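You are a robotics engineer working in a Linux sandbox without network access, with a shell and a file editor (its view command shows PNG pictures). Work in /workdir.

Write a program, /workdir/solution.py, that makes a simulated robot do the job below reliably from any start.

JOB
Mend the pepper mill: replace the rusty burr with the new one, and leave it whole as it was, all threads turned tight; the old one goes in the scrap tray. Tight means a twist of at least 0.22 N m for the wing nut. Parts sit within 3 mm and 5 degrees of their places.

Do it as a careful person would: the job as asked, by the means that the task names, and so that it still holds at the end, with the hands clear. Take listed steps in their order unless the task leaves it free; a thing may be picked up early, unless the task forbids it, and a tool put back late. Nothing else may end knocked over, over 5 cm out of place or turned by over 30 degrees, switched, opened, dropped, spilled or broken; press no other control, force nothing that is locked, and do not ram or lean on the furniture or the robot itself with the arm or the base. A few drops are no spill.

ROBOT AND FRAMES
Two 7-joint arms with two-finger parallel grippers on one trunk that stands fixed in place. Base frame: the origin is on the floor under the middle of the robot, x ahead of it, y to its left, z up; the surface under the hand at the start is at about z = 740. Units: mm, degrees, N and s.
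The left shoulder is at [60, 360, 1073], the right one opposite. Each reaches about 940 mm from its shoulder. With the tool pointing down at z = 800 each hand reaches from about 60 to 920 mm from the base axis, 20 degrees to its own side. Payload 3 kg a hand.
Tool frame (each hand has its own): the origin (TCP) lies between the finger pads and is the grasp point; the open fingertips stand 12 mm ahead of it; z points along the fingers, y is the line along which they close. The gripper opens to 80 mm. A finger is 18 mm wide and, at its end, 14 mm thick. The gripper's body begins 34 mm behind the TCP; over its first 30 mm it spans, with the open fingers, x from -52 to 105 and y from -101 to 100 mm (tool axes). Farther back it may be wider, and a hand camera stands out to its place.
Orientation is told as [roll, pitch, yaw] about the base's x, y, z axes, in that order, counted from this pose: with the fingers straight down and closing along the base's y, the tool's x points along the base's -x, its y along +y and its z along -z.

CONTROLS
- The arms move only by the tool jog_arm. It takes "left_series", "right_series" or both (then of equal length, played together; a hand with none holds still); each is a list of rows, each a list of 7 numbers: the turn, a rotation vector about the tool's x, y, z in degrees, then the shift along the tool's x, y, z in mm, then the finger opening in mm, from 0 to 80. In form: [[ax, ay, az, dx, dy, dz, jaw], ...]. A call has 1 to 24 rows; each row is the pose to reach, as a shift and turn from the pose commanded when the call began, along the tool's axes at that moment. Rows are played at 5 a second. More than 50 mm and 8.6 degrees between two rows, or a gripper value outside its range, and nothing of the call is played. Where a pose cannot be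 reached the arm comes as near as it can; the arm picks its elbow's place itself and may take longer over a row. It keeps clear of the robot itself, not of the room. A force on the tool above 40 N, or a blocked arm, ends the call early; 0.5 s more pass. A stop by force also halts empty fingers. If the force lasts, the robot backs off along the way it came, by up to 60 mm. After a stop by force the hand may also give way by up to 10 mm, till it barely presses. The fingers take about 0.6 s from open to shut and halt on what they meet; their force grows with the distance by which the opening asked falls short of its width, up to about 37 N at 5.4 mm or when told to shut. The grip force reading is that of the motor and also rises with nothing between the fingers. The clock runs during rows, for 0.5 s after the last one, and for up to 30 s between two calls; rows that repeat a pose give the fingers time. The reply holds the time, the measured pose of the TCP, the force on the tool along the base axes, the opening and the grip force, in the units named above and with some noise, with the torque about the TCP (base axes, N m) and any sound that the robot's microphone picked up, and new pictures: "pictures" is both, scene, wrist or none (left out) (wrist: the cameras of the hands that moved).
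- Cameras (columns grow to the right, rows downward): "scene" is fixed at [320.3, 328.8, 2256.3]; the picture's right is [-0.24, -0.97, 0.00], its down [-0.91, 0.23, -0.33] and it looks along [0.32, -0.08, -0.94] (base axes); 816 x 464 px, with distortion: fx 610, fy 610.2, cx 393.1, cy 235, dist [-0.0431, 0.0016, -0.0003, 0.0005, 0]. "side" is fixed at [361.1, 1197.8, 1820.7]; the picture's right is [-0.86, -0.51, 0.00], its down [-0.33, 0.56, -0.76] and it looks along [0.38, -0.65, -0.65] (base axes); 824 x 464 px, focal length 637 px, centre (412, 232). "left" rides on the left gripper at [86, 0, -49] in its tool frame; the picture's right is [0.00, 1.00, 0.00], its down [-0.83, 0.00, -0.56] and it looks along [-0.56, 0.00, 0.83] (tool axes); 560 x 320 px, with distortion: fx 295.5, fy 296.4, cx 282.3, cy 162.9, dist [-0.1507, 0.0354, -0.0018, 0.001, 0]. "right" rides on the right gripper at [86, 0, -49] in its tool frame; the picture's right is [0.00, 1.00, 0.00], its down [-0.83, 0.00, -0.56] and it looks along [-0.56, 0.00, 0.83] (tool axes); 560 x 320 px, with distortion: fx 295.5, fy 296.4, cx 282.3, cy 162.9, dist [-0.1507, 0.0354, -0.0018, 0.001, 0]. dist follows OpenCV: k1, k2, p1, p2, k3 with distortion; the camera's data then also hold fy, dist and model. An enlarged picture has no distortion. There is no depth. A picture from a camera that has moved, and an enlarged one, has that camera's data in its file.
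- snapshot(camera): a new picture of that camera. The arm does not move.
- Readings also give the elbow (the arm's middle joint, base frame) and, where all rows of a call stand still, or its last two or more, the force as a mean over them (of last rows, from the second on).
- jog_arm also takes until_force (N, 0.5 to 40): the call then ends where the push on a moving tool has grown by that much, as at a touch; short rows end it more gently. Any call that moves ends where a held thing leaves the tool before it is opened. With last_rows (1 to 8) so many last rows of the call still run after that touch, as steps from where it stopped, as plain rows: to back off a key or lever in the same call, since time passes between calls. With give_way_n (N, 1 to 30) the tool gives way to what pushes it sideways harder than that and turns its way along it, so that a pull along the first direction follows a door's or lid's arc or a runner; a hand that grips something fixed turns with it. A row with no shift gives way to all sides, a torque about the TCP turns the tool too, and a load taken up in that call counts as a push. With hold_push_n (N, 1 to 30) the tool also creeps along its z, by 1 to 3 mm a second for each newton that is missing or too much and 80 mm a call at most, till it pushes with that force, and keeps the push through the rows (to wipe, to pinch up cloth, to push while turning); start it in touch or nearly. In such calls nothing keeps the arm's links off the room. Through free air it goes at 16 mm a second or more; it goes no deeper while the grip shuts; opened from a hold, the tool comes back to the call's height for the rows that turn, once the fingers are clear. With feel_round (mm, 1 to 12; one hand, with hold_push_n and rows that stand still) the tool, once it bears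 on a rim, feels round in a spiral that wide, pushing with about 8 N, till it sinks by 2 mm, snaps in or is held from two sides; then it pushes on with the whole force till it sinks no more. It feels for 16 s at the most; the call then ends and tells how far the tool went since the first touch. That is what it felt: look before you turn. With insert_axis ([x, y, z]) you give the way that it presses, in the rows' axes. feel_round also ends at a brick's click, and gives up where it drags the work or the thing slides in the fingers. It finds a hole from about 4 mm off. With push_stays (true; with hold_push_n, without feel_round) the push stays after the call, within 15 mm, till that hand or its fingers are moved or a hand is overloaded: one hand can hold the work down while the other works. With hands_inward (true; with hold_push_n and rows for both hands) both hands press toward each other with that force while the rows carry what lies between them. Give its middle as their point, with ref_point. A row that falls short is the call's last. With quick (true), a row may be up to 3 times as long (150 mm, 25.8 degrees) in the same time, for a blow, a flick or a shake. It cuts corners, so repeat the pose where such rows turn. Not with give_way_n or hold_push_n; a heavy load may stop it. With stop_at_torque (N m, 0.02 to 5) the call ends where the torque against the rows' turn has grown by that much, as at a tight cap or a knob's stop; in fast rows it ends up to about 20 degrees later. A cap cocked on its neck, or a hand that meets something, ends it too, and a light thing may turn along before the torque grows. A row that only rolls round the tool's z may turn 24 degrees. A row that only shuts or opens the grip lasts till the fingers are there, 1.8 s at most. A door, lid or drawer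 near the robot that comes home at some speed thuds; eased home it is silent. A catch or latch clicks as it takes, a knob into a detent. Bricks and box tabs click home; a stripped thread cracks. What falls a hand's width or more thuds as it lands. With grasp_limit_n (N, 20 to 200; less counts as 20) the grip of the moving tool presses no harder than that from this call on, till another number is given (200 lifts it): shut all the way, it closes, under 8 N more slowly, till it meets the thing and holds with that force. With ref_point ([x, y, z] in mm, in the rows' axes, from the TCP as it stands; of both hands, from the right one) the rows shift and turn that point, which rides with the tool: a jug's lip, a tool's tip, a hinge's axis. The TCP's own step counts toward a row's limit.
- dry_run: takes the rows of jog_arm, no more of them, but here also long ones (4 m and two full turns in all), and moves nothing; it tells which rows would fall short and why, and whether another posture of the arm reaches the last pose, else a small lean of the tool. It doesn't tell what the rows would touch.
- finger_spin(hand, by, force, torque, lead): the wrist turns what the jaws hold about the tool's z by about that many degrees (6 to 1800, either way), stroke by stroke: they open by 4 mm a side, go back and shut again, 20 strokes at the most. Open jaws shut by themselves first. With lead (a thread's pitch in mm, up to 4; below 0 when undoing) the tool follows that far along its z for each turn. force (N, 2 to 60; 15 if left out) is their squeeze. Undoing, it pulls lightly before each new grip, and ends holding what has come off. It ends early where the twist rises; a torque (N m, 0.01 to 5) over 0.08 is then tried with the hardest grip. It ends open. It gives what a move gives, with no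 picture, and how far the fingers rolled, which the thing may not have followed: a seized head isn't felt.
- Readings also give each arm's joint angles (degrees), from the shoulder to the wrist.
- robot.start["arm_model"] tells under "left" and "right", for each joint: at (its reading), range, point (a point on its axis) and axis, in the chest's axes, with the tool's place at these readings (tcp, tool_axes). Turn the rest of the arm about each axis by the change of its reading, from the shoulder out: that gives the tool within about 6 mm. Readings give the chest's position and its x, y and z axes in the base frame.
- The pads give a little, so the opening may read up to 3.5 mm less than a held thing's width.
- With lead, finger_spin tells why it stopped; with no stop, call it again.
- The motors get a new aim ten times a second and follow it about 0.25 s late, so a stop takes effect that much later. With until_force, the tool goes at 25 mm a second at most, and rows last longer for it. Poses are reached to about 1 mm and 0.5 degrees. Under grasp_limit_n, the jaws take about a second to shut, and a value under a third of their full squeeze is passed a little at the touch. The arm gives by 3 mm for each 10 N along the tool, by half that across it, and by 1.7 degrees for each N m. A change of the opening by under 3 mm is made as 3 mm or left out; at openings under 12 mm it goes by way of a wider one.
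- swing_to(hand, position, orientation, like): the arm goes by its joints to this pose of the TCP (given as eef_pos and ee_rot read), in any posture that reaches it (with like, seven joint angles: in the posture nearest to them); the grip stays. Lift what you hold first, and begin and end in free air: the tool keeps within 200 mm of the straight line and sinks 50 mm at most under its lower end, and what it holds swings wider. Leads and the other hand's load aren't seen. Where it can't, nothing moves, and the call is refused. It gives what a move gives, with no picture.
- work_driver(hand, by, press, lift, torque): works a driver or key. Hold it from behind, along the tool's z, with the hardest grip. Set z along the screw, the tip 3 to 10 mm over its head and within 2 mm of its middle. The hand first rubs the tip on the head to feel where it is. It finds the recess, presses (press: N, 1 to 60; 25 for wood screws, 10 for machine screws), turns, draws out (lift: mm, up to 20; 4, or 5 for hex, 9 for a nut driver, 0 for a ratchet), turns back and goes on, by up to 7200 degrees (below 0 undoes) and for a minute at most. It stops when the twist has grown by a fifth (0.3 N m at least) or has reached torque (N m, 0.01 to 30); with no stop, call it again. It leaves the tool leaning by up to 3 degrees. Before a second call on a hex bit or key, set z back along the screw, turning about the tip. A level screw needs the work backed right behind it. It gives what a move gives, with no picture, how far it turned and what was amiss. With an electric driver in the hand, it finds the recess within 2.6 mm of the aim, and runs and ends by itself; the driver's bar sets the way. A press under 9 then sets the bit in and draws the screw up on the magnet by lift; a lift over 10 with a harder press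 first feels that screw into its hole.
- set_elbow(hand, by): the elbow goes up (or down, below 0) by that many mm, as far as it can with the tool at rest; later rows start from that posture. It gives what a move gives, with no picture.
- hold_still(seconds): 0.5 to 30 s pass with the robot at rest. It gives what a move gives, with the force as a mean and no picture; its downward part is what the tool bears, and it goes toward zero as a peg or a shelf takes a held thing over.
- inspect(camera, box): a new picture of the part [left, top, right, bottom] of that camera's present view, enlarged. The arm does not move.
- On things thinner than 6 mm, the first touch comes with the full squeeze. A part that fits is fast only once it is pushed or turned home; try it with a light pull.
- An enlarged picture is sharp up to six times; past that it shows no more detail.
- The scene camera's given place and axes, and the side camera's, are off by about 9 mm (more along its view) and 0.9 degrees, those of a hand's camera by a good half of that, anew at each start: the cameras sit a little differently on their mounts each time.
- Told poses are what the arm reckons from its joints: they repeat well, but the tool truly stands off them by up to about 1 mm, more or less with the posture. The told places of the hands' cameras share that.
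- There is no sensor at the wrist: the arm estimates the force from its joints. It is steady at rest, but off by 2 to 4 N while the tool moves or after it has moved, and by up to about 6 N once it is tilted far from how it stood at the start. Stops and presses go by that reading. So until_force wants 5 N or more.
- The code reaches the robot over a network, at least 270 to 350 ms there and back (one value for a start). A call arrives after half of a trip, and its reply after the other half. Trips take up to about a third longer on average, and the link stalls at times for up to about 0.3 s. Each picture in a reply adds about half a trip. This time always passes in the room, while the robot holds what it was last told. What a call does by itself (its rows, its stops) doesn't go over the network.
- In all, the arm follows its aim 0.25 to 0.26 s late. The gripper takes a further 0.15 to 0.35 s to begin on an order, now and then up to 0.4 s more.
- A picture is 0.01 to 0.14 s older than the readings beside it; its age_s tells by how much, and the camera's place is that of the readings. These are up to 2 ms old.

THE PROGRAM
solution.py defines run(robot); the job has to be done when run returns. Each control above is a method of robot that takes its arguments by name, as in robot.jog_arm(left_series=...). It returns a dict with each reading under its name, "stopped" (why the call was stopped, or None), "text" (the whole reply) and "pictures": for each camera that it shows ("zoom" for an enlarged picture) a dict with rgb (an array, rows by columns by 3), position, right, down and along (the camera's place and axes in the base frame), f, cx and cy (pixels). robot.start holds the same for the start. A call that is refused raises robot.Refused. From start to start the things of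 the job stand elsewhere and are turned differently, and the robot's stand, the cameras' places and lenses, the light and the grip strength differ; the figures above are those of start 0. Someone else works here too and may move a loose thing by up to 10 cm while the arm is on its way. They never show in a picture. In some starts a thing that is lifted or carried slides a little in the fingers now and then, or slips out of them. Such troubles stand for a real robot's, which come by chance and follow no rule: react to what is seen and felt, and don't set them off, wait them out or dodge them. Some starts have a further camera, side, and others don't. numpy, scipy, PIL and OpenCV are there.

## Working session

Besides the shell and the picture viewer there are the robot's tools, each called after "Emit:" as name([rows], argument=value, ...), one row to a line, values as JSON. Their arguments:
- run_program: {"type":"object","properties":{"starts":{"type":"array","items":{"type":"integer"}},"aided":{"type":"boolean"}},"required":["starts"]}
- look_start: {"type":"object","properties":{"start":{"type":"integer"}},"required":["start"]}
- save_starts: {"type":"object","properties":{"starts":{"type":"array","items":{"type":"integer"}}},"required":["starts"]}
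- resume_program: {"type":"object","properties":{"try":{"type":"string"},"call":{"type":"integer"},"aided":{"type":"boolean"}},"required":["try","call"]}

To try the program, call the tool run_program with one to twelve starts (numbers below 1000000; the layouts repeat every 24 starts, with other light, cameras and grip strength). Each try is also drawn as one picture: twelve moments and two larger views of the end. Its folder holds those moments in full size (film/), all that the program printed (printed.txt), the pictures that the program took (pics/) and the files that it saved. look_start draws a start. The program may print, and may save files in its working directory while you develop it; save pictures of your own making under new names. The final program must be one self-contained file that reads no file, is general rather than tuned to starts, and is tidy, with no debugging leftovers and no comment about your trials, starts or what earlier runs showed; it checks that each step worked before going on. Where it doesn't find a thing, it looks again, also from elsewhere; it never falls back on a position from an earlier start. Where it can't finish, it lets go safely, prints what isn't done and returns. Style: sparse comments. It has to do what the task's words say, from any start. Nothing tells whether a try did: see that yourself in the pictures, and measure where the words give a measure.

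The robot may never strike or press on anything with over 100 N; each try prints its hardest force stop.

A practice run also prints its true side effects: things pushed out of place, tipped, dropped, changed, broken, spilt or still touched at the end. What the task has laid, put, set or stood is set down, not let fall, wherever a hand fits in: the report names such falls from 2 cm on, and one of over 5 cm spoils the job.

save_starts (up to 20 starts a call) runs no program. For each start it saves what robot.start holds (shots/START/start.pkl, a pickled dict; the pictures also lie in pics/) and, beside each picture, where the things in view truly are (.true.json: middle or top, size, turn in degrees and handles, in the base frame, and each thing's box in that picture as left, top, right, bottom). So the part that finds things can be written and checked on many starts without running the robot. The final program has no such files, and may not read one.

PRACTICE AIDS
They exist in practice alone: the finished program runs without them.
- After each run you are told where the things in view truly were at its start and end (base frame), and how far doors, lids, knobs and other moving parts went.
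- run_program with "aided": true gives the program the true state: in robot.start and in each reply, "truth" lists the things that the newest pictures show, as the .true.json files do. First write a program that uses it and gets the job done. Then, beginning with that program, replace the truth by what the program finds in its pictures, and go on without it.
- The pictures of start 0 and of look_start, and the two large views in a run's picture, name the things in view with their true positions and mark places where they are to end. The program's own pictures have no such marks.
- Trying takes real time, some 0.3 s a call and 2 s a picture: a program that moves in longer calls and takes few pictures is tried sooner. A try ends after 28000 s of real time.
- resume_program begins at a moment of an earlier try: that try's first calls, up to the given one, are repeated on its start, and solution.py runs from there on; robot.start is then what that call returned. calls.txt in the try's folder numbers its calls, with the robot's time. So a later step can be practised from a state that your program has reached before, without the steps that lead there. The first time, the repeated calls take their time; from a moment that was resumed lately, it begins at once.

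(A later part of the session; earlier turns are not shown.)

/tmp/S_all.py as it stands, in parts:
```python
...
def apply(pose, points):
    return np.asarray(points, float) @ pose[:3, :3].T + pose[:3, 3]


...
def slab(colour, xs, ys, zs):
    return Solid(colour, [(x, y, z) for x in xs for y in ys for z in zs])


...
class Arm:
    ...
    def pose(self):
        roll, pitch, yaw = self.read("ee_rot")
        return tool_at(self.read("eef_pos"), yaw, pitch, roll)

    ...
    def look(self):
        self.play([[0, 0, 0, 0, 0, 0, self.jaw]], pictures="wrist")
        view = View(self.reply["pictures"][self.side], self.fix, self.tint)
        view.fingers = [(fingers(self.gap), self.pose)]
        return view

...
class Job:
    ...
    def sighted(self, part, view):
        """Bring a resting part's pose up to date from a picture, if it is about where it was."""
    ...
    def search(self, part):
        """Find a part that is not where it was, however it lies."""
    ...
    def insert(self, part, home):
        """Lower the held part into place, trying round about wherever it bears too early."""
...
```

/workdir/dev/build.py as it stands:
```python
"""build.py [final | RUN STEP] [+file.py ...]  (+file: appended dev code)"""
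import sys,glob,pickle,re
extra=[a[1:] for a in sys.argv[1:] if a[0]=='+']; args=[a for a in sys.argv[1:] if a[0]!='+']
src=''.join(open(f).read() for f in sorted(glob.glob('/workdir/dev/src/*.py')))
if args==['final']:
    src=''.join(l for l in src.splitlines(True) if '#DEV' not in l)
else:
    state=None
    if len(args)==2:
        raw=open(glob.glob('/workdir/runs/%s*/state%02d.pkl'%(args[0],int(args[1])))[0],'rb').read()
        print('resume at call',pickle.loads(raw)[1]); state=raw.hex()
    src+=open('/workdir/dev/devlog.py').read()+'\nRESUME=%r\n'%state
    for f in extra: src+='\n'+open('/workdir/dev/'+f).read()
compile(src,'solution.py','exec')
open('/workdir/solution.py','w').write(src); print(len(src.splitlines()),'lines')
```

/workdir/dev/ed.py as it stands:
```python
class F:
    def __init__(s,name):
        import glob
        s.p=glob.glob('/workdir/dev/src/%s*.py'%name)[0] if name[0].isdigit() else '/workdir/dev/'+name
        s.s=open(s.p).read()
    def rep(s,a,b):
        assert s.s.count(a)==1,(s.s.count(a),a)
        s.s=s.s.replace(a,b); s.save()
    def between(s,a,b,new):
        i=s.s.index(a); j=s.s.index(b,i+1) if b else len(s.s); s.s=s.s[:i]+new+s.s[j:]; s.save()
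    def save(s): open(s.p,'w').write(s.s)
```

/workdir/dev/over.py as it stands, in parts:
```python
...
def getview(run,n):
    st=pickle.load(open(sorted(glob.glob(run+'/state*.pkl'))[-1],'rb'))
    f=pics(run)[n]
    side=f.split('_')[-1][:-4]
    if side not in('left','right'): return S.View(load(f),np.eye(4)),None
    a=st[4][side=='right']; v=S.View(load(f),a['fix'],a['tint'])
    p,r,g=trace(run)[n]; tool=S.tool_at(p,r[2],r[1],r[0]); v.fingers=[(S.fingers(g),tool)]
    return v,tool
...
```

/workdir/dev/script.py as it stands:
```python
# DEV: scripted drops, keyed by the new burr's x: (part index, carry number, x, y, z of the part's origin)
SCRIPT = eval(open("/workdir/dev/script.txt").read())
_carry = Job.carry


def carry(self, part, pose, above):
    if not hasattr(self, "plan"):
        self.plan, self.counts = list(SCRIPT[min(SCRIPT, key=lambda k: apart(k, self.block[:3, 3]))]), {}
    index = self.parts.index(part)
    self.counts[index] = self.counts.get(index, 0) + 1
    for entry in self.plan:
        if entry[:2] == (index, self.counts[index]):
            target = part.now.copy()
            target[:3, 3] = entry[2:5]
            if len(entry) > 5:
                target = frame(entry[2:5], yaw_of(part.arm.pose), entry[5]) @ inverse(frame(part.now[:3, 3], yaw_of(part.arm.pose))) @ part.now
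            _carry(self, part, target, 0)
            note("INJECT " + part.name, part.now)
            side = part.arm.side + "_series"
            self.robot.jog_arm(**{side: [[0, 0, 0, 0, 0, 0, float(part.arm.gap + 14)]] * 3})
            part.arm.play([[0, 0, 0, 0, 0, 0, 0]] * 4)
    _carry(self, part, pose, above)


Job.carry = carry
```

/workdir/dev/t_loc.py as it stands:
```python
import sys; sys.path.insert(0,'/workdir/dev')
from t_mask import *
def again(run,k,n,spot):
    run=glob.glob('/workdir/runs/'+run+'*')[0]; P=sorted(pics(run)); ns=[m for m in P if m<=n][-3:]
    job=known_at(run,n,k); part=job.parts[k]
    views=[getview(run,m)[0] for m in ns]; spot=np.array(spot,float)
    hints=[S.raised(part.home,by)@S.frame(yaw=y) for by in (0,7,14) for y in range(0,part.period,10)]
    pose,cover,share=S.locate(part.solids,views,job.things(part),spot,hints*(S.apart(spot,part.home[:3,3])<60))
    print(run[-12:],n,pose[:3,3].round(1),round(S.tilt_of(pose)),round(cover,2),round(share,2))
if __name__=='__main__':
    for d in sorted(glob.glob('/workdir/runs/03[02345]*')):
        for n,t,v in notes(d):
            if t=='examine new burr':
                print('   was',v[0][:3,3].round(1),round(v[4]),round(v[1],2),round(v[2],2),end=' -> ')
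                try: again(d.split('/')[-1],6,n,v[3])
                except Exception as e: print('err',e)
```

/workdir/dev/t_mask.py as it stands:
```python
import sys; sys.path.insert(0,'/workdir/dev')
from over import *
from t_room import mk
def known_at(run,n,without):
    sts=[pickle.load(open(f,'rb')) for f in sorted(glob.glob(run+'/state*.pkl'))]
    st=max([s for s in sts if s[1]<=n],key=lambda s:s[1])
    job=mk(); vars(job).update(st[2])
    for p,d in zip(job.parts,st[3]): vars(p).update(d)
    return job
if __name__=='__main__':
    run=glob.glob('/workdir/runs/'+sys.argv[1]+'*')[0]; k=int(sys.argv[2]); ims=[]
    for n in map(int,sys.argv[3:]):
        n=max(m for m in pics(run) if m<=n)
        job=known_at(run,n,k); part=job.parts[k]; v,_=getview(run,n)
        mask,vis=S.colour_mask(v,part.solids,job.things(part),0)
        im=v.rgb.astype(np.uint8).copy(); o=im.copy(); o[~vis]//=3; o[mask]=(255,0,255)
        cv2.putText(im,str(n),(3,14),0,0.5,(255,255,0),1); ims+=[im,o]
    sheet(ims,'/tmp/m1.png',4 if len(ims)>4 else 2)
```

Emit:
run_program(starts=[0,2,3,4,5,8,10,11,12,17], aided=true)

```text
start 0: the program ran to its end; ended at 929 s after 346 calls; force stops 0; side effects: none; picture: runs/039_start0/film.png
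truly, at the start (base frame, mm): burr middle [716.0, -80.0, 813.0], turned -107.0 degrees; green hopper middle [800.0, 120.0, 840.0], turned -90.0 degrees; red bridge middle [800.0, 120.0, 883.0], turned -90.0 degrees; crank middle [833.0, 101.0, 927.0], turned -30.0 degrees; wing nut middle [800.0, 180.0, 892.0], turned -90.0 degrees; wing nut middle [800.0, 60.0, 892.0], turned -90.0 degrees; rusty burr middle [800.0, 120.0, 861.0], turned -90.0 degrees; scrap tray top [820.0, -195.0, 744.0], turned -90.0 degrees; spindle block middle [716.0, -80.0, 750.0], turned -107.0 degrees; scrap tray middle [820.0, -195.0, 754.0], turned -90.0 degrees
truly, at the end (base frame, mm): burr middle [716.0, -80.0, 813.0], turned -107.0 degrees; green hopper middle [800.0, 120.0, 840.0], turned -90.0 degrees; red bridge middle [800.0, 120.0, 883.0], turned -90.0 degrees; crank middle [701.0, 570.0, 757.0], turned 29.0 degrees; wing nut middle [800.0, 180.0, 892.0], turned -90.0 degrees; wing nut middle [800.0, 60.0, 892.0], turned -90.0 degrees; rusty burr middle [799.0, 120.0, 861.0], turned -90.0 degrees; scrap tray top [820.0, -195.0, 744.0], turned -90.0 degrees
Stopped: the wing nut cannot be gripped. Not done: take off the first wing nut; take off the second wing nut; take off the bridge; take off the hopper; clear the base; lay the rusty burr in the tray; put in the new burr; put on the hopper; put on the bridge; screw on the first wing nut; screw on the second wing nut; tighten both wing nuts fully; put on the crank.

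start 2: the program ran to its end; ended at 913 s after 346 calls; force stops 0; side effects: none; picture: runs/039_start2/film.png
truly, at the start (base frame, mm): burr middle [637.0, -27.0, 813.0], turned -95.0 degrees; green hopper middle [800.0, 120.0, 840.0], turned -90.0 degrees; red bridge middle [800.0, 120.0, 883.0], turned -90.0 degrees; crank middle [833.0, 101.0, 927.0], turned -30.0 degrees; wing nut middle [800.0, 180.0, 892.0], turned -90.0 degrees; wing nut middle [800.0, 60.0, 892.0], turned -90.0 degrees; rusty burr middle [800.0, 120.0, 861.0], turned -90.0 degrees; scrap tray top [820.0, -195.0, 744.0], turned -90.0 degrees; spindle block middle [637.0, -27.0, 750.0], turned -95.0 degrees
truly, at the end (base frame, mm): burr middle [637.0, -27.0, 813.0], turned -95.0 degrees; green hopper middle [800.0, 120.0, 840.0], turned -90.0 degrees; red bridge middle [800.0, 120.0, 883.0], turned -90.0 degrees; crank middle [700.0, 570.0, 757.0], turned 29.0 degrees; wing nut middle [800.0, 180.0, 892.0], turned -90.0 degrees; wing nut middle [800.0, 60.0, 892.0], turned -90.0 degrees; rusty burr middle [799.0, 120.0, 861.0], turned -90.0 degrees; scrap tray top [820.0, -195.0, 744.0], turned -90.0 degrees
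Stopped: the wing nut cannot be gripped. Not done: take off the first wing nut; take off the second wing nut; take off the bridge; take off the hopper; clear the base; lay the rusty burr in the tray; put in the new burr; put on the hopper; put on the bridge; screw on the first wing nut; screw on the second wing nut; tighten both wing nuts fully; put on the crank.

start 3: the program ran to its end; ended at 923 s after 346 calls; force stops 0; side effects: none; picture: runs/039_start3/film.png
truly, at the start (base frame, mm): burr middle [681.0, -22.0, 813.0], turned -75.0 degrees; green hopper middle [800.0, 120.0, 840.0], turned -90.0 degrees; red bridge middle [800.0, 120.0, 883.0], turned -90.0 degrees; crank middle [833.0, 101.0, 927.0], turned -30.0 degrees; wing nut middle [800.0, 180.0, 892.0], turned -90.0 degrees; wing nut middle [800.0, 60.0, 892.0], turned -90.0 degrees; rusty burr middle [800.0, 120.0, 861.0], turned -90.0 degrees; scrap tray top [820.0, -195.0, 744.0], turned -90.0 degrees
truly, at the end (base frame, mm): burr middle [681.0, -22.0, 813.0], turned -75.0 degrees; green hopper middle [800.0, 120.0, 840.0], turned -90.0 degrees; red bridge middle [800.0, 120.0, 883.0], turned -90.0 degrees; crank middle [701.0, 571.0, 757.0], turned 28.0 degrees; wing nut middle [800.0, 180.0, 892.0], turned -90.0 degrees; wing nut middle [800.0, 60.0, 892.0], turned -90.0 degrees; rusty burr middle [800.0, 120.0, 861.0], turned -90.0 degrees; scrap tray top [820.0, -195.0, 744.0], turned -90.0 degrees
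Stopped: the wing nut cannot be gripped. Not done: take off the first wing nut; take off the second wing nut; take off the bridge; take off the hopper; clear the base; lay the rusty burr in the tray; put in the new burr; put on the hopper; put on the bridge; screw on the first wing nut; screw on the second wing nut; tighten both wing nuts fully; put on the crank.

start 4: the program ran to its end; ended at 932 s after 346 calls; force stops 0; side effects: none; picture: runs/039_start4/film.png
truly, at the start (base frame, mm): burr middle [662.0, -29.0, 813.0], turned -118.0 degrees; green hopper middle [800.0, 120.0, 840.0], turned -90.0 degrees; red bridge middle [800.0, 120.0, 883.0], turned -90.0 degrees; crank middle [833.0, 101.0, 927.0], turned -30.0 degrees; wing nut middle [800.0, 180.0, 892.0], turned -90.0 degrees; wing nut middle [800.0, 60.0, 892.0], turned -90.0 degrees; rusty burr middle [800.0, 120.0, 861.0], turned -90.0 degrees; scrap tray top [820.0, -195.0, 744.0], turned -90.0 degrees; spindle block middle [662.0, -29.0, 750.0], turned -118.0 degrees; scrap tray middle [820.0, -195.0, 754.0], turned -90.0 degrees
truly, at the end (base frame, mm): burr middle [662.0, -29.0, 813.0], turned -118.0 degrees; green hopper middle [800.0, 120.0, 840.0], turned -90.0 degrees; red bridge middle [800.0, 120.0, 883.0], turned -90.0 degrees; crank middle [701.0, 569.0, 757.0], turned 27.0 degrees; wing nut middle [800.0, 180.0, 892.0], turned -90.0 degrees; wing nut middle [800.0, 60.0, 892.0], turned -90.0 degrees; rusty burr middle [800.0, 120.0, 861.0], turned -90.0 degrees; scrap tray top [820.0, -195.0, 744.0], turned -90.0 degrees
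Stopped: the wing nut cannot be gripped. Not done: take off the first wing nut; take off the second wing nut; take off the bridge; take off the hopper; clear the base; lay the rusty burr in the tray; put in the new burr; put on the hopper; put on the bridge; screw on the first wing nut; screw on the second wing nut; tighten both wing nuts fully; put on the crank.

start 5: the program ran to its end; ended at 933 s after 346 calls; force stops 0; side effects: none; picture: runs/039_start5/film.png
truly, at the start (base frame, mm): burr middle [751.0, -54.0, 813.0], turned -115.0 degrees; green hopper middle [800.0, 120.0, 840.0], turned -90.0 degrees; red bridge middle [800.0, 120.0, 883.0], turned -90.0 degrees; crank middle [833.0, 101.0, 927.0], turned -30.0 degrees; wing nut middle [800.0, 180.0, 892.0], turned -90.0 degrees; wing nut middle [800.0, 60.0, 892.0], turned -90.0 degrees; rusty burr middle [800.0, 120.0, 861.0], turned -90.0 degrees; scrap tray top [820.0, -195.0, 744.0], turned -90.0 degrees; spindle block middle [751.0, -54.0, 750.0], turned -115.0 degrees
truly, at the end (base frame, mm): burr middle [751.0, -54.0, 813.0], turned -115.0 degrees; green hopper middle [800.0, 120.0, 840.0], turned -90.0 degrees; red bridge middle [800.0, 120.0, 883.0], turned -90.0 degrees; crank middle [700.0, 569.0, 757.0], turned 28.0 degrees; wing nut middle [800.0, 180.0, 892.0], turned -90.0 degrees; wing nut middle [800.0, 60.0, 892.0], turned -90.0 degrees; rusty burr middle [799.0, 120.0, 861.0], turned -89.0 degrees; scrap tray top [820.0, -195.0, 744.0], turned -90.0 degrees
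Stopped: the wing nut cannot be gripped. Not done: take off the first wing nut; take off the second wing nut; take off the bridge; take off the hopper; clear the base; lay the rusty burr in the tray; put in the new burr; put on the hopper; put on the bridge; screw on the first wing nut; screw on the second wing nut; tighten both wing nuts fully; put on the crank.

start 8: the program ran to its end; ended at 965 s after 349 calls; force stops 0; side effects: none; picture: runs/039_start8/film.png
truly, at the start (base frame, mm): burr middle [700.0, -9.0, 813.0], turned -122.0 degrees; green hopper middle [800.0, 120.0, 840.0], turned -90.0 degrees; red bridge middle [800.0, 120.0, 883.0], turned -90.0 degrees; crank middle [833.0, 101.0, 927.0], turned -30.0 degrees; wing nut middle [800.0, 180.0, 892.0], turned -90.0 degrees; wing nut middle [800.0, 60.0, 892.0], turned -90.0 degrees; rusty burr middle [800.0, 120.0, 861.0], turned -90.0 degrees; scrap tray top [820.0, -195.0, 744.0], turned -90.0 degrees; spindle block middle [700.0, -9.0, 750.0], turned -122.0 degrees; scrap tray middle [820.0, -195.0, 754.0], turned -90.0 degrees
truly, at the end (base frame, mm): burr middle [700.0, -9.0, 813.0], turned -122.0 degrees; green hopper middle [800.0, 120.0, 840.0], turned -90.0 degrees; red bridge middle [800.0, 120.0, 883.0], turned -90.0 degrees; crank middle [698.0, 560.0, 757.0], turned 32.0 degrees; wing nut middle [800.0, 180.0, 892.0], turned -90.0 degrees; wing nut middle [800.0, 60.0, 892.0], turned -90.0 degrees; rusty burr middle [800.0, 120.0, 861.0], turned -90.0 degrees; scrap tray top [820.0, -195.0, 744.0], turned -90.0 degrees
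Stopped: the wing nut cannot be gripped. Not done: take off the first wing nut; take off the second wing nut; take off the bridge; take off the hopper; clear the base; lay the rusty burr in the tray; put in the new burr; put on the hopper; put on the bridge; screw on the first wing nut; screw on the second wing nut; tighten both wing nuts fully; put on the crank.

start 10: the program ran to its end; ended at 916 s after 346 calls; force stops 0; side effects: none; picture: runs/039_start10/film.png
truly, at the start (base frame, mm): burr middle [643.0, -37.0, 813.0], turned -74.0 degrees; green hopper middle [800.0, 120.0, 840.0], turned -90.0 degrees; red bridge middle [800.0, 120.0, 883.0], turned -90.0 degrees; crank middle [833.0, 101.0, 927.0], turned -30.0 degrees; wing nut middle [800.0, 180.0, 892.0], turned -90.0 degrees; wing nut middle [800.0, 60.0, 892.0], turned -90.0 degrees; rusty burr middle [800.0, 120.0, 861.0], turned -90.0 degrees; scrap tray top [820.0, -195.0, 744.0], turned -90.0 degrees
truly, at the end (base frame, mm): burr middle [643.0, -37.0, 813.0], turned -74.0 degrees; green hopper middle [800.0, 120.0, 840.0], turned -90.0 degrees; red bridge middle [800.0, 120.0, 883.0], turned -90.0 degrees; crank middle [700.0, 569.0, 757.0], turned 27.0 degrees; wing nut middle [800.0, 180.0, 892.0], turned -90.0 degrees; wing nut middle [800.0, 60.0, 892.0], turned -90.0 degrees; rusty burr middle [800.0, 120.0, 861.0], turned -90.0 degrees; scrap tray top [820.0, -195.0, 744.0], turned -90.0 degrees
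Stopped: the wing nut cannot be gripped. Not done: take off the first wing nut; take off the second wing nut; take off the bridge; take off the hopper; clear the base; lay the rusty burr in the tray; put in the new burr; put on the hopper; put on the bridge; screw on the first wing nut; screw on the second wing nut; tighten both wing nuts fully; put on the crank.

start 11: the program ran to its end; ended at 936 s after 346 calls; force stops 0; side effects: none; picture: runs/039_start11/film.png
truly, at the start (base frame, mm): burr middle [788.0, -58.0, 813.0], turned -112.0 degrees; green hopper middle [800.0, 120.0, 840.0], turned -90.0 degrees; red bridge middle [800.0, 120.0, 883.0], turned -90.0 degrees; crank middle [833.0, 101.0, 927.0], turned -30.0 degrees; wing nut middle [800.0, 180.0, 892.0], turned -90.0 degrees; wing nut middle [800.0, 60.0, 892.0], turned -90.0 degrees; rusty burr middle [800.0, 120.0, 861.0], turned -90.0 degrees; scrap tray top [820.0, -195.0, 744.0], turned -90.0 degrees; scrap tray middle [820.0, -195.0, 754.0], turned -90.0 degrees
truly, at the end (base frame, mm): burr middle [788.0, -58.0, 813.0], turned -112.0 degrees; green hopper middle [800.0, 120.0, 840.0], turned -90.0 degrees; red bridge middle [800.0, 120.0, 883.0], turned -90.0 degrees; crank middle [700.0, 571.0, 757.0], turned 29.0 degrees; wing nut middle [800.0, 180.0, 892.0], turned -90.0 degrees; wing nut middle [800.0, 60.0, 892.0], turned -90.0 degrees; rusty burr middle [800.0, 120.0, 861.0], turned -90.0 degrees; scrap tray top [820.0, -195.0, 744.0], turned -90.0 degrees
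Stopped: the wing nut cannot be gripped. Not done: take off the first wing nut; take off the second wing nut; take off the bridge; take off the hopper; clear the base; lay the rusty burr in the tray; put in the new burr; put on the hopper; put on the bridge; screw on the first wing nut; screw on the second wing nut; tighten both wing nuts fully; put on the crank.

start 12: the program ran to its end; ended at 960 s after 346 calls; force stops 0; side effects: none; picture: runs/039_start12/film.png
truly, at the start (base frame, mm): burr middle [788.0, -50.0, 813.0], turned -59.0 degrees; green hopper middle [800.0, 120.0, 840.0], turned -90.0 degrees; red bridge middle [800.0, 120.0, 883.0], turned -90.0 degrees; crank middle [833.0, 101.0, 927.0], turned -30.0 degrees; wing nut middle [800.0, 180.0, 892.0], turned -90.0 degrees; wing nut middle [800.0, 60.0, 892.0], turned -90.0 degrees; rusty burr middle [800.0, 120.0, 861.0], turned -90.0 degrees; scrap tray top [820.0, -195.0, 744.0], turned -90.0 degrees
truly, at the end (base frame, mm): burr middle [788.0, -50.0, 813.0], turned -59.0 degrees; green hopper middle [800.0, 120.0, 840.0], turned -90.0 degrees; red bridge middle [800.0, 120.0, 883.0], turned -90.0 degrees; crank middle [701.0, 570.0, 757.0], turned 28.0 degrees; wing nut middle [800.0, 180.0, 892.0], turned -90.0 degrees; wing nut middle [800.0, 60.0, 892.0], turned -90.0 degrees; rusty burr middle [799.0, 120.0, 861.0], turned -90.0 degrees; scrap tray top [820.0, -195.0, 744.0], turned -90.0 degrees
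Stopped: the wing nut cannot be gripped. Not done: take off the first wing nut; take off the second wing nut; take off the bridge; take off the hopper; clear the base; lay the rusty burr in the tray; put in the new burr; put on the hopper; put on the bridge; screw on the first wing nut; screw on the second wing nut; tighten both wing nuts fully; put on the crank.

start 17: the program ran to its end; ended at 942 s after 346 calls; force stops 0; side effects: none; picture: runs/039_start17/film.png
truly, at the start (base frame, mm): burr middle [666.0, 15.0, 813.0], turned -66.0 degrees; green hopper middle [800.0, 120.0, 840.0], turned -90.0 degrees; red bridge middle [800.0, 120.0, 883.0], turned -90.0 degrees; crank middle [833.0, 101.0, 927.0], turned -30.0 degrees; wing nut middle [800.0, 180.0, 892.0], turned -90.0 degrees; wing nut middle [800.0, 60.0, 892.0], turned -90.0 degrees; rusty burr middle [800.0, 120.0, 861.0], turned -90.0 degrees; scrap tray top [820.0, -195.0, 744.0], turned -90.0 degrees; spindle block middle [666.0, 15.0, 750.0], turned -66.0 degrees
truly, at the end (base frame, mm): burr middle [666.0, 15.0, 813.0], turned -66.0 degrees; green hopper middle [800.0, 120.0, 840.0], turned -90.0 degrees; red bridge middle [800.0, 120.0, 883.0], turned -90.0 degrees; crank middle [700.0, 569.0, 757.0], turned 28.0 degrees; wing nut middle [800.0, 180.0, 892.0], turned -90.0 degrees; wing nut middle [800.0, 60.0, 892.0], turned -90.0 degrees; rusty burr middle [799.0, 120.0, 861.0], turned -90.0 degrees; scrap tray top [820.0, -195.0, 744.0], turned -90.0 degrees
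Stopped: the wing nut cannot be gripped. Not done: take off the first wing nut; take off the second wing nut; take off the bridge; take off the hopper; clear the base; lay the rusty burr in the tray; put in the new burr; put on the hopper; put on the bridge; screw on the first wing nut; screw on the second wing nut; tighten both wing nuts fully; put on the crank.
```

```bash
cd /workdir && awk '$1>=44 && $1<=62' runs/039_start0/trace.txt | cut -c1-250; awk '$1>=44 && $1<=62' runs/039_start0/log.txt | grep -v truth| cut -c1-200
```

```text
44 111.8 jog_arm l [665.1, 552.0, 772.3] [0.2, 2.5, -151.8] F[0.3, 0.2, -1.4] T[0.05, 0.07, 0.03] gap 23.7  J[-64, 58, 50, 104, -62, 47, -134]
45 114.9 jog_arm l [665.1, 551.2, 753.0] [0.2, 3.1, -151.3] F[0.1, 0.9, -1.0] T[0.02, -0.06, 0.06] gap 23.7 stopped in row 12 (left hand): the force on the tool changed by as much as was asked; the commanded pose now l J[-63, 60, 49, 103, -65, 46, -1
46 116.5 jog_arm l [665.2, 551.2, 753.0] [0.2, 3.1, -151.3] F[-0.1, 0.5, -0.4] T[0.01, -0.04, 0.06] gap 23.7 stopped in row 3 (left hand): the force on the tool changed by as much as was asked; the commanded pose now li J[-63, 60, 49, 103, -64, 46, -
47 118.7 jog_arm l [665.2, 550.0, 753.0] [0.2, 3.1, -151.3] F[1.5, 1.3, 0.0] T[0.04, 0.14, 0.16] gap 44.8  J[-63, 60, 49, 103, -65, 46, -132]
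48 120.5 jog_arm l [663.3, 549.9, 788.2] [-0.1, 2.9, -151.4] F[-0.4, -0.5, -1.6] T[0.06, -0.13, -0.01] gap 44.8  J[-65, 56, 52, 105, -61, 48, -133]
49 121.6 jog_arm l [662.9, 549.4, 812.4] [-0.2, 2.8, -151.4] F[0.3, -0.2, -2.4] T[0.16, 0.08, -0.13] gap 44.8  J[-66, 54, 54, 106, -59, 50, -134]
50 126.3 jog_arm l [616.3, 503.6, 1034.4] [0.2, 8.7, -70.6] F[1.4, 1.1, -1.7] T[0.09, 0.34, 0.12] gap 44.8  J[-74, 17, 67, 114, -27, 63, -66]
51 129.6 jog_arm l [571.3, 455.9, 1078.6] [0.1, 15.2, 11.0] F[1.3, -0.1, -0.7] T[0.32, 0.37, 0.09] gap 44.8  J[-66, 8, 58, 110, -6, 82, 5]
52 130.7 jog_arm l [571.5, 456.1, 1078.4] [0.1, 15.2, 10.9] F[1.9, 1.0, 0.2] T[0.1, 0.32, 0.14] gap 44.8  J[-66, 8, 58, 110, -6, 82, 5]
53 135.3 jog_arm l [799.2, 179.6, 958.5] [0.0, -0.2, -90.6] F[0.4, 0.1, -1.0] T[0.15, 0.03, 0.09] gap 44.8  J[-17, 61, 57, 63, -48, 78, -58]
54 136.3 jog_arm l [799.0, 179.2, 958.8] [0.0, -0.2, -90.6] F[0.6, -0.7, -0.2] T[0.15, 0.08, 0.11] gap 44.8  J[-17, 61, 57, 63, -48, 78, -58]
55 141.9 jog_arm l [789.0, 161.9, 999.6] [0.0, -0.2, 56.1] F[0.0, 1.5, -0.9] T[-0.14, 0.01, -0.1] gap 44.8  J[-8, 49, 38, 64, -29, 76, 84]
56 142.9 jog_arm l [789.0, 161.9, 999.7] [0.0, -0.2, 56.1] F[-0.2, 1.5, -0.6] T[-0.16, 0.05, -0.1] gap 44.8  J[-8, 49, 38, 64, -29, 76, 84]
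57 146.2 jog_arm l [768.1, 187.8, 999.4] [-0.4, 15.3, -13.9] F[0.5, 0.1, 0.2] T[0.08, 0.13, 0.11] gap 44.8  J[-2, 62, 43, 39, -34, 103, 10]
58 147.3 jog_arm l [767.9, 187.5, 999.8] [-0.3, 15.3, -13.8] F[0.8, 0.4, 1.3] T[0.07, 0.13, 0.19] gap 44.8  J[-2, 62, 43, 39, -34, 103, 10]
59 150.8 jog_arm l [801.8, 199.9, 999.8] [0.4, 0.1, -93.7] F[-0.7, 0.8, -0.7] T[-0.03, 0.07, 0.08] gap 44.8  J[-18, 57, 56, 61, -45, 81, -64]
60 151.8 jog_arm l [801.9, 200.0, 999.7] [0.4, 0.1, -93.8] F[-0.9, 0.6, -0.3] T[-0.01, 0.12, 0.08] gap 44.8  J[-18, 57, 56, 61, -45, 81, -64]
61 157.6 jog_arm l [798.2, 180.1, 958.6] [1.2, -1.5, -90.5] F[0.5, 2.1, -0.4] T[-0.04, 0.07, 0.05] gap 44.8  J[-19, 60, 57, 66, -47, 75, -58]
62 158.7 jog_arm l [798.2, 180.2, 959.1] [1.2, -1.6, -90.5] F[0.7, 1.9, -1.4] T[-0.01, 0.14, 0.03] gap 44.8  J[-19, 60, 57, 66, -47, 75, -58]
  46  116.5 set down crank 0.61
  49  121.6 ===== 2 take off the first wing nut
  52  130.7 place for wing nut [639.6 469.4 740.5 | 0.0 0.0 20.7]
  52  130.7 grip wing nut [799.8 179.4 882.5 | 0.0 0.0 -90.6] 10.12
  54  136.3 sighted wing nut [799.8 179.4 882.5 | 0.0 0.0 -90.6] 0.00 [799.8 179.4 882.5 | 0.0 0.0 -90.6]
  60  151.8 examine wing nut [799.8 178.9 883.0 | -1.3 1.5 89.3] 0.58 0.87 [799.8 179.4 890.2] 1.97 882.71
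  60  151.8 grip wing nut [799.8 178.9 883.0 | 1.3 -1.5 -90.7] 9.89
  62  158.7 sighted wing nut [799.8 178.9 883.0 | 1.3 -1.5 -90.7] 0.00 [799.8 178.9 883.0 | 1.3 -1.5 -90.7]
```

```bash
cd /workdir && cat > /tmp/e3.py <<'EOF'
import sys; sys.path.insert(0,'/workdir/dev')
from ed import F
f=F('10')
f.rep('slab("brass", (-80, 80), (-58, 58), (11, 52))','slab("labelled", (-80, 80), (-58, 58), (11, 52))')
f=F('20')
f.rep('"rust", "steel", "brass")','"rust", "steel", "labelled")')
f=F('40')
f.rep('self.lost = self.done = False','self.lost = self.done = self.confirmed = False')
f.rep('''        before, tool = part.pose, part.pose @ grip
''','''        before, tool, confirmed, part.confirmed = part.pose, part.pose @ grip, part.confirmed, False
''')
f.rep('''            if not self.sighted(part, arm.look()):
                self.search(part)
                return False
''','''            if not self.sighted(part, arm.look()) and not confirmed:
                self.search(part)
                part.confirmed = np.linalg.norm(part.spot - apply(before, part.centre)) < 3
                return False
''')
EOF
python /tmp/e3.py; python dev/build.py +script.py; cat > /tmp/t2.py <<'EOF'
import sys; sys.path.insert(0,'/workdir/dev')
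from t_mask import *
run='/workdir/runs/039_start0'
job=known_at(run,54,1); v,_=getview(run,54); part=job.parts[1]
print(job.sighted(part,v),part.pose[:3,3])
from t_loc import again
again('037_start2',2,305,(748,118,775)); again('037_start17',2,198,(748,118,775))
EOF
python /tmp/t2.py
```

```text
1742 linesTraceback (most recent call last):
  File "/tmp/t2.py", line 5, in <module>
    print(job.sighted(part,v),part.pose[:3,3])
          ~~~~~~~~~~~^^^^^^^^
  File "/tmp/S_all.py", line 981, in sighted
    slack = (3, 3, 0, 0, 0, 4 * (part.period >= 180)) if tilt_of(part.pose) < 1 else (1.5, 1.5, 0.5, 2, 2, 3)
                                                         ~~~~~~~^^^^^^^^^^^
  File "/tmp/S_all.py", line 68, in tilt_of
    return np.degrees(np.arccos(np.clip(pose[2, 2], -1, 1)))
                                        ~~~~^^^^^^
TypeError: 'NoneType' object is not subscriptable
```

```bash
cd /workdir && sed -i 's/job=known_at(run,54,1)/job=mk(); job.crank.pose=S.frame((700,570,740))/' /tmp/t2.py && python /tmp/t2.py
```

```text
True [799.89202772 179.33647762 882.        ]
s/037_start2 305 [742.  118.1 780.8] 115 0.0 0.7
/037_start17 198 [741.5 120.3 781.2] 114 0.0 0.7
```

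Emit:
run_program(starts=[0,2,3,4,5,8,10,11], aided=true)

```text
start 0: the program ran to its end; ended at 540 s after 197 calls; force stops 0; side effects: none; picture: runs/040_start0/film.png
truly, at the start (base frame, mm): burr middle [716.0, -80.0, 813.0], turned -107.0 degrees; green hopper middle [800.0, 120.0, 840.0], turned -90.0 degrees; red bridge middle [800.0, 120.0, 883.0], turned -90.0 degrees; crank middle [833.0, 101.0, 927.0], turned -30.0 degrees; wing nut middle [800.0, 180.0, 892.0], turned -90.0 degrees; wing nut middle [800.0, 60.0, 892.0], turned -90.0 degrees; rusty burr middle [800.0, 120.0, 861.0], turned -90.0 degrees; scrap tray top [820.0, -195.0, 744.0], turned -90.0 degrees; spindle block middle [716.0, -80.0, 750.0], turned -107.0 degrees; scrap tray middle [820.0, -195.0, 754.0], turned -90.0 degrees
truly, at the end (base frame, mm): burr middle [716.0, -80.0, 813.0], turned -107.0 degrees; green hopper middle [780.0, 304.0, 772.0], turned -77.0 degrees; red bridge middle [630.0, 250.0, 751.0], turned -91.0 degrees; crank middle [700.0, 570.0, 757.0], turned 28.0 degrees; wing nut middle [639.0, 469.0, 750.0], turned 22.0 degrees; wing nut middle [776.0, 303.0, 765.0], turned 87.0 degrees; rusty burr middle [801.0, 119.0, 861.0], turned -92.0 degrees; scrap tray top [820.0, -195.0, 744.0], turned -90.0 degrees
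Stopped: there is no room for the hopper. Not done: clear the base; lay the rusty burr in the tray; put in the new burr; put on the hopper; put on the bridge; screw on the first wing nut; screw on the second wing nut; tighten both wing nuts fully; put on the crank.

start 2: the program ran to its end; ended at 1126 s after 456 calls; force stops 0; side effects: none; picture: runs/040_start2/film.png
truly, at the start (base frame, mm): burr middle [637.0, -27.0, 813.0], turned -95.0 degrees; green hopper middle [800.0, 120.0, 840.0], turned -90.0 degrees; red bridge middle [800.0, 120.0, 883.0], turned -90.0 degrees; crank middle [833.0, 101.0, 927.0], turned -30.0 degrees; wing nut middle [800.0, 180.0, 892.0], turned -90.0 degrees; wing nut middle [800.0, 60.0, 892.0], turned -90.0 degrees; rusty burr middle [800.0, 120.0, 861.0], turned -90.0 degrees; scrap tray top [820.0, -195.0, 744.0], turned -90.0 degrees; spindle block middle [637.0, -27.0, 750.0], turned -95.0 degrees
truly, at the end (base frame, mm): burr middle [801.0, 120.0, 861.0], turned -88.0 degrees; green hopper middle [801.0, 119.0, 840.0], turned -95.0 degrees; red bridge middle [801.0, 120.0, 883.0], turned -90.0 degrees; crank middle [834.0, 101.0, 927.0], turned -29.0 degrees; wing nut middle [800.0, 180.0, 893.0], turned 62.0 degrees; wing nut middle [800.0, 60.0, 892.0], turned -126.0 degrees; rusty burr middle [820.0, -187.0, 756.0], turned 91.0 degrees; scrap tray top [820.0, -195.0, 744.0], turned -90.0 degrees
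The mill is mended.

start 3: the program ran to its end; ended at 1228 s after 511 calls; force stops 0; side effects: none; picture: runs/040_start3/film.png
truly, at the start (base frame, mm): burr middle [681.0, -22.0, 813.0], turned -75.0 degrees; green hopper middle [800.0, 120.0, 840.0], turned -90.0 degrees; red bridge middle [800.0, 120.0, 883.0], turned -90.0 degrees; crank middle [833.0, 101.0, 927.0], turned -30.0 degrees; wing nut middle [800.0, 180.0, 892.0], turned -90.0 degrees; wing nut middle [800.0, 60.0, 892.0], turned -90.0 degrees; rusty burr middle [800.0, 120.0, 861.0], turned -90.0 degrees; scrap tray top [820.0, -195.0, 744.0], turned -90.0 degrees
truly, at the end (base frame, mm): burr middle [800.0, 120.0, 861.0], turned -88.0 degrees; green hopper middle [801.0, 119.0, 840.0], turned -92.0 degrees; red bridge middle [801.0, 119.0, 883.0], turned -90.0 degrees; crank middle [834.0, 102.0, 927.0], turned -28.0 degrees; wing nut middle [800.0, 180.0, 893.0], turned 114.0 degrees; wing nut middle [800.0, 60.0, 892.0], turned 167.0 degrees; rusty burr middle [821.0, -196.0, 757.0], turned 89.0 degrees; scrap tray top [820.0, -195.0, 744.0], turned -90.0 degrees
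The mill is mended.

start 4: the program ran to its end; ended at 1261 s after 510 calls; force stops 0; side effects: none; picture: runs/040_start4/film.png
truly, at the start (base frame, mm): burr middle [662.0, -29.0, 813.0], turned -118.0 degrees; green hopper middle [800.0, 120.0, 840.0], turned -90.0 degrees; red bridge middle [800.0, 120.0, 883.0], turned -90.0 degrees; crank middle [833.0, 101.0, 927.0], turned -30.0 degrees; wing nut middle [800.0, 180.0, 892.0], turned -90.0 degrees; wing nut middle [800.0, 60.0, 892.0], turned -90.0 degrees; rusty burr middle [800.0, 120.0, 861.0], turned -90.0 degrees; scrap tray top [820.0, -195.0, 744.0], turned -90.0 degrees; spindle block middle [662.0, -29.0, 750.0], turned -118.0 degrees; scrap tray middle [820.0, -195.0, 754.0], turned -90.0 degrees
truly, at the end (base frame, mm): burr middle [800.0, 119.0, 861.0], turned -147.0 degrees; green hopper middle [800.0, 119.0, 840.0], turned -155.0 degrees; red bridge middle [801.0, 119.0, 883.0], turned -90.0 degrees; crank middle [835.0, 102.0, 927.0], turned -27.0 degrees; wing nut middle [800.0, 180.0, 893.0], turned 84.0 degrees; wing nut middle [800.0, 60.0, 892.0], turned -148.0 degrees; rusty burr middle [820.0, -194.0, 757.0], turned 91.0 degrees; scrap tray top [820.0, -195.0, 744.0], turned -90.0 degrees
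The mill is mended.

start 5: the program ran to its end; ended at 1259 s after 516 calls; force stops 0; side effects: none; picture: runs/040_start5/film.png
truly, at the start (base frame, mm): burr middle [751.0, -54.0, 813.0], turned -115.0 degrees; green hopper middle [800.0, 120.0, 840.0], turned -90.0 degrees; red bridge middle [800.0, 120.0, 883.0], turned -90.0 degrees; crank middle [833.0, 101.0, 927.0], turned -30.0 degrees; wing nut middle [800.0, 180.0, 892.0], turned -90.0 degrees; wing nut middle [800.0, 60.0, 892.0], turned -90.0 degrees; rusty burr middle [800.0, 120.0, 861.0], turned -90.0 degrees; scrap tray top [820.0, -195.0, 744.0], turned -90.0 degrees; spindle block middle [751.0, -54.0, 750.0], turned -115.0 degrees
truly, at the end (base frame, mm): burr middle [800.0, 120.0, 861.0], turned -148.0 degrees; green hopper middle [800.0, 120.0, 840.0], turned -119.0 degrees; red bridge middle [801.0, 119.0, 883.0], turned -90.0 degrees; crank middle [835.0, 102.0, 927.0], turned -28.0 degrees; wing nut middle [800.0, 180.0, 893.0], turned 102.0 degrees; wing nut middle [800.0, 60.0, 892.0], turned -111.0 degrees; rusty burr middle [819.0, -196.0, 757.0], turned 89.0 degrees; scrap tray top [820.0, -195.0, 744.0], turned -90.0 degrees
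The mill is mended.

start 8: the program ran to its end; ended at 1373 s after 573 calls; force stops 0; side effects: none; picture: runs/040_start8/film.png
truly, at the start (base frame, mm): burr middle [700.0, -9.0, 813.0], turned -122.0 degrees; green hopper middle [800.0, 120.0, 840.0], turned -90.0 degrees; red bridge middle [800.0, 120.0, 883.0], turned -90.0 degrees; crank middle [833.0, 101.0, 927.0], turned -30.0 degrees; wing nut middle [800.0, 180.0, 892.0], turned -90.0 degrees; wing nut middle [800.0, 60.0, 892.0], turned -90.0 degrees; rusty burr middle [800.0, 120.0, 861.0], turned -90.0 degrees; scrap tray top [820.0, -195.0, 744.0], turned -90.0 degrees; spindle block middle [700.0, -9.0, 750.0], turned -122.0 degrees; scrap tray middle [820.0, -195.0, 754.0], turned -90.0 degrees
truly, at the end (base frame, mm): burr middle [800.0, 119.0, 861.0], turned -149.0 degrees; green hopper middle [801.0, 120.0, 840.0], turned -87.0 degrees; red bridge middle [801.0, 119.0, 883.0], turned 90.0 degrees; crank middle [834.0, 100.0, 927.0], turned -29.0 degrees; wing nut middle [800.0, 180.0, 893.0], turned 140.0 degrees; wing nut middle [800.0, 60.0, 892.0], turned 152.0 degrees; rusty burr middle [822.0, -196.0, 757.0], turned 91.0 degrees; scrap tray top [820.0, -195.0, 744.0], turned -90.0 degrees
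The mill is mended.

start 10: the program ran to its end; ended at 1249 s after 520 calls; force stops 0; side effects: none; picture: runs/040_start10/film.png
truly, at the start (base frame, mm): burr middle [643.0, -37.0, 813.0], turned -74.0 degrees; green hopper middle [800.0, 120.0, 840.0], turned -90.0 degrees; red bridge middle [800.0, 120.0, 883.0], turned -90.0 degrees; crank middle [833.0, 101.0, 927.0], turned -30.0 degrees; wing nut middle [800.0, 180.0, 892.0], turned -90.0 degrees; wing nut middle [800.0, 60.0, 892.0], turned -90.0 degrees; rusty burr middle [800.0, 120.0, 861.0], turned -90.0 degrees; scrap tray top [820.0, -195.0, 744.0], turned -90.0 degrees
truly, at the end (base frame, mm): burr middle [801.0, 119.0, 861.0], turned -89.0 degrees; green hopper middle [801.0, 120.0, 840.0], turned -96.0 degrees; red bridge middle [801.0, 119.0, 883.0], turned -90.0 degrees; crank middle [834.0, 101.0, 927.0], turned -29.0 degrees; wing nut middle [800.0, 180.0, 893.0], turned 63.0 degrees; wing nut middle [800.0, 60.0, 892.0], turned -109.0 degrees; rusty burr middle [820.0, -197.0, 757.0], turned 91.0 degrees; scrap tray top [820.0, -195.0, 744.0], turned -90.0 degrees
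The mill is mended.

start 11: the program ran to its end; ended at 1175 s after 470 calls; force stops 0; side effects: none; picture: runs/040_start11/film.png
truly, at the start (base frame, mm): burr middle [788.0, -58.0, 813.0], turned -112.0 degrees; green hopper middle [800.0, 120.0, 840.0], turned -90.0 degrees; red bridge middle [800.0, 120.0, 883.0], turned -90.0 degrees; crank middle [833.0, 101.0, 927.0], turned -30.0 degrees; wing nut middle [800.0, 180.0, 892.0], turned -90.0 degrees; wing nut middle [800.0, 60.0, 892.0], turned -90.0 degrees; rusty burr middle [800.0, 120.0, 861.0], turned -90.0 degrees; scrap tray top [820.0, -195.0, 744.0], turned -90.0 degrees; scrap tray middle [820.0, -195.0, 754.0], turned -90.0 degrees
truly, at the end (base frame, mm): burr middle [800.0, 120.0, 861.0], turned -148.0 degrees; green hopper middle [801.0, 120.0, 840.0], turned -96.0 degrees; red bridge middle [801.0, 119.0, 883.0], turned -90.0 degrees; crank middle [834.0, 102.0, 927.0], turned -28.0 degrees; wing nut middle [800.0, 180.0, 893.0], turned 62.0 degrees; wing nut middle [800.0, 60.0, 892.0], turned -139.0 degrees; rusty burr middle [818.0, -201.0, 757.0], turned 92.0 degrees; scrap tray top [820.0, -195.0, 744.0], turned -90.0 degrees
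The mill is mended.
```

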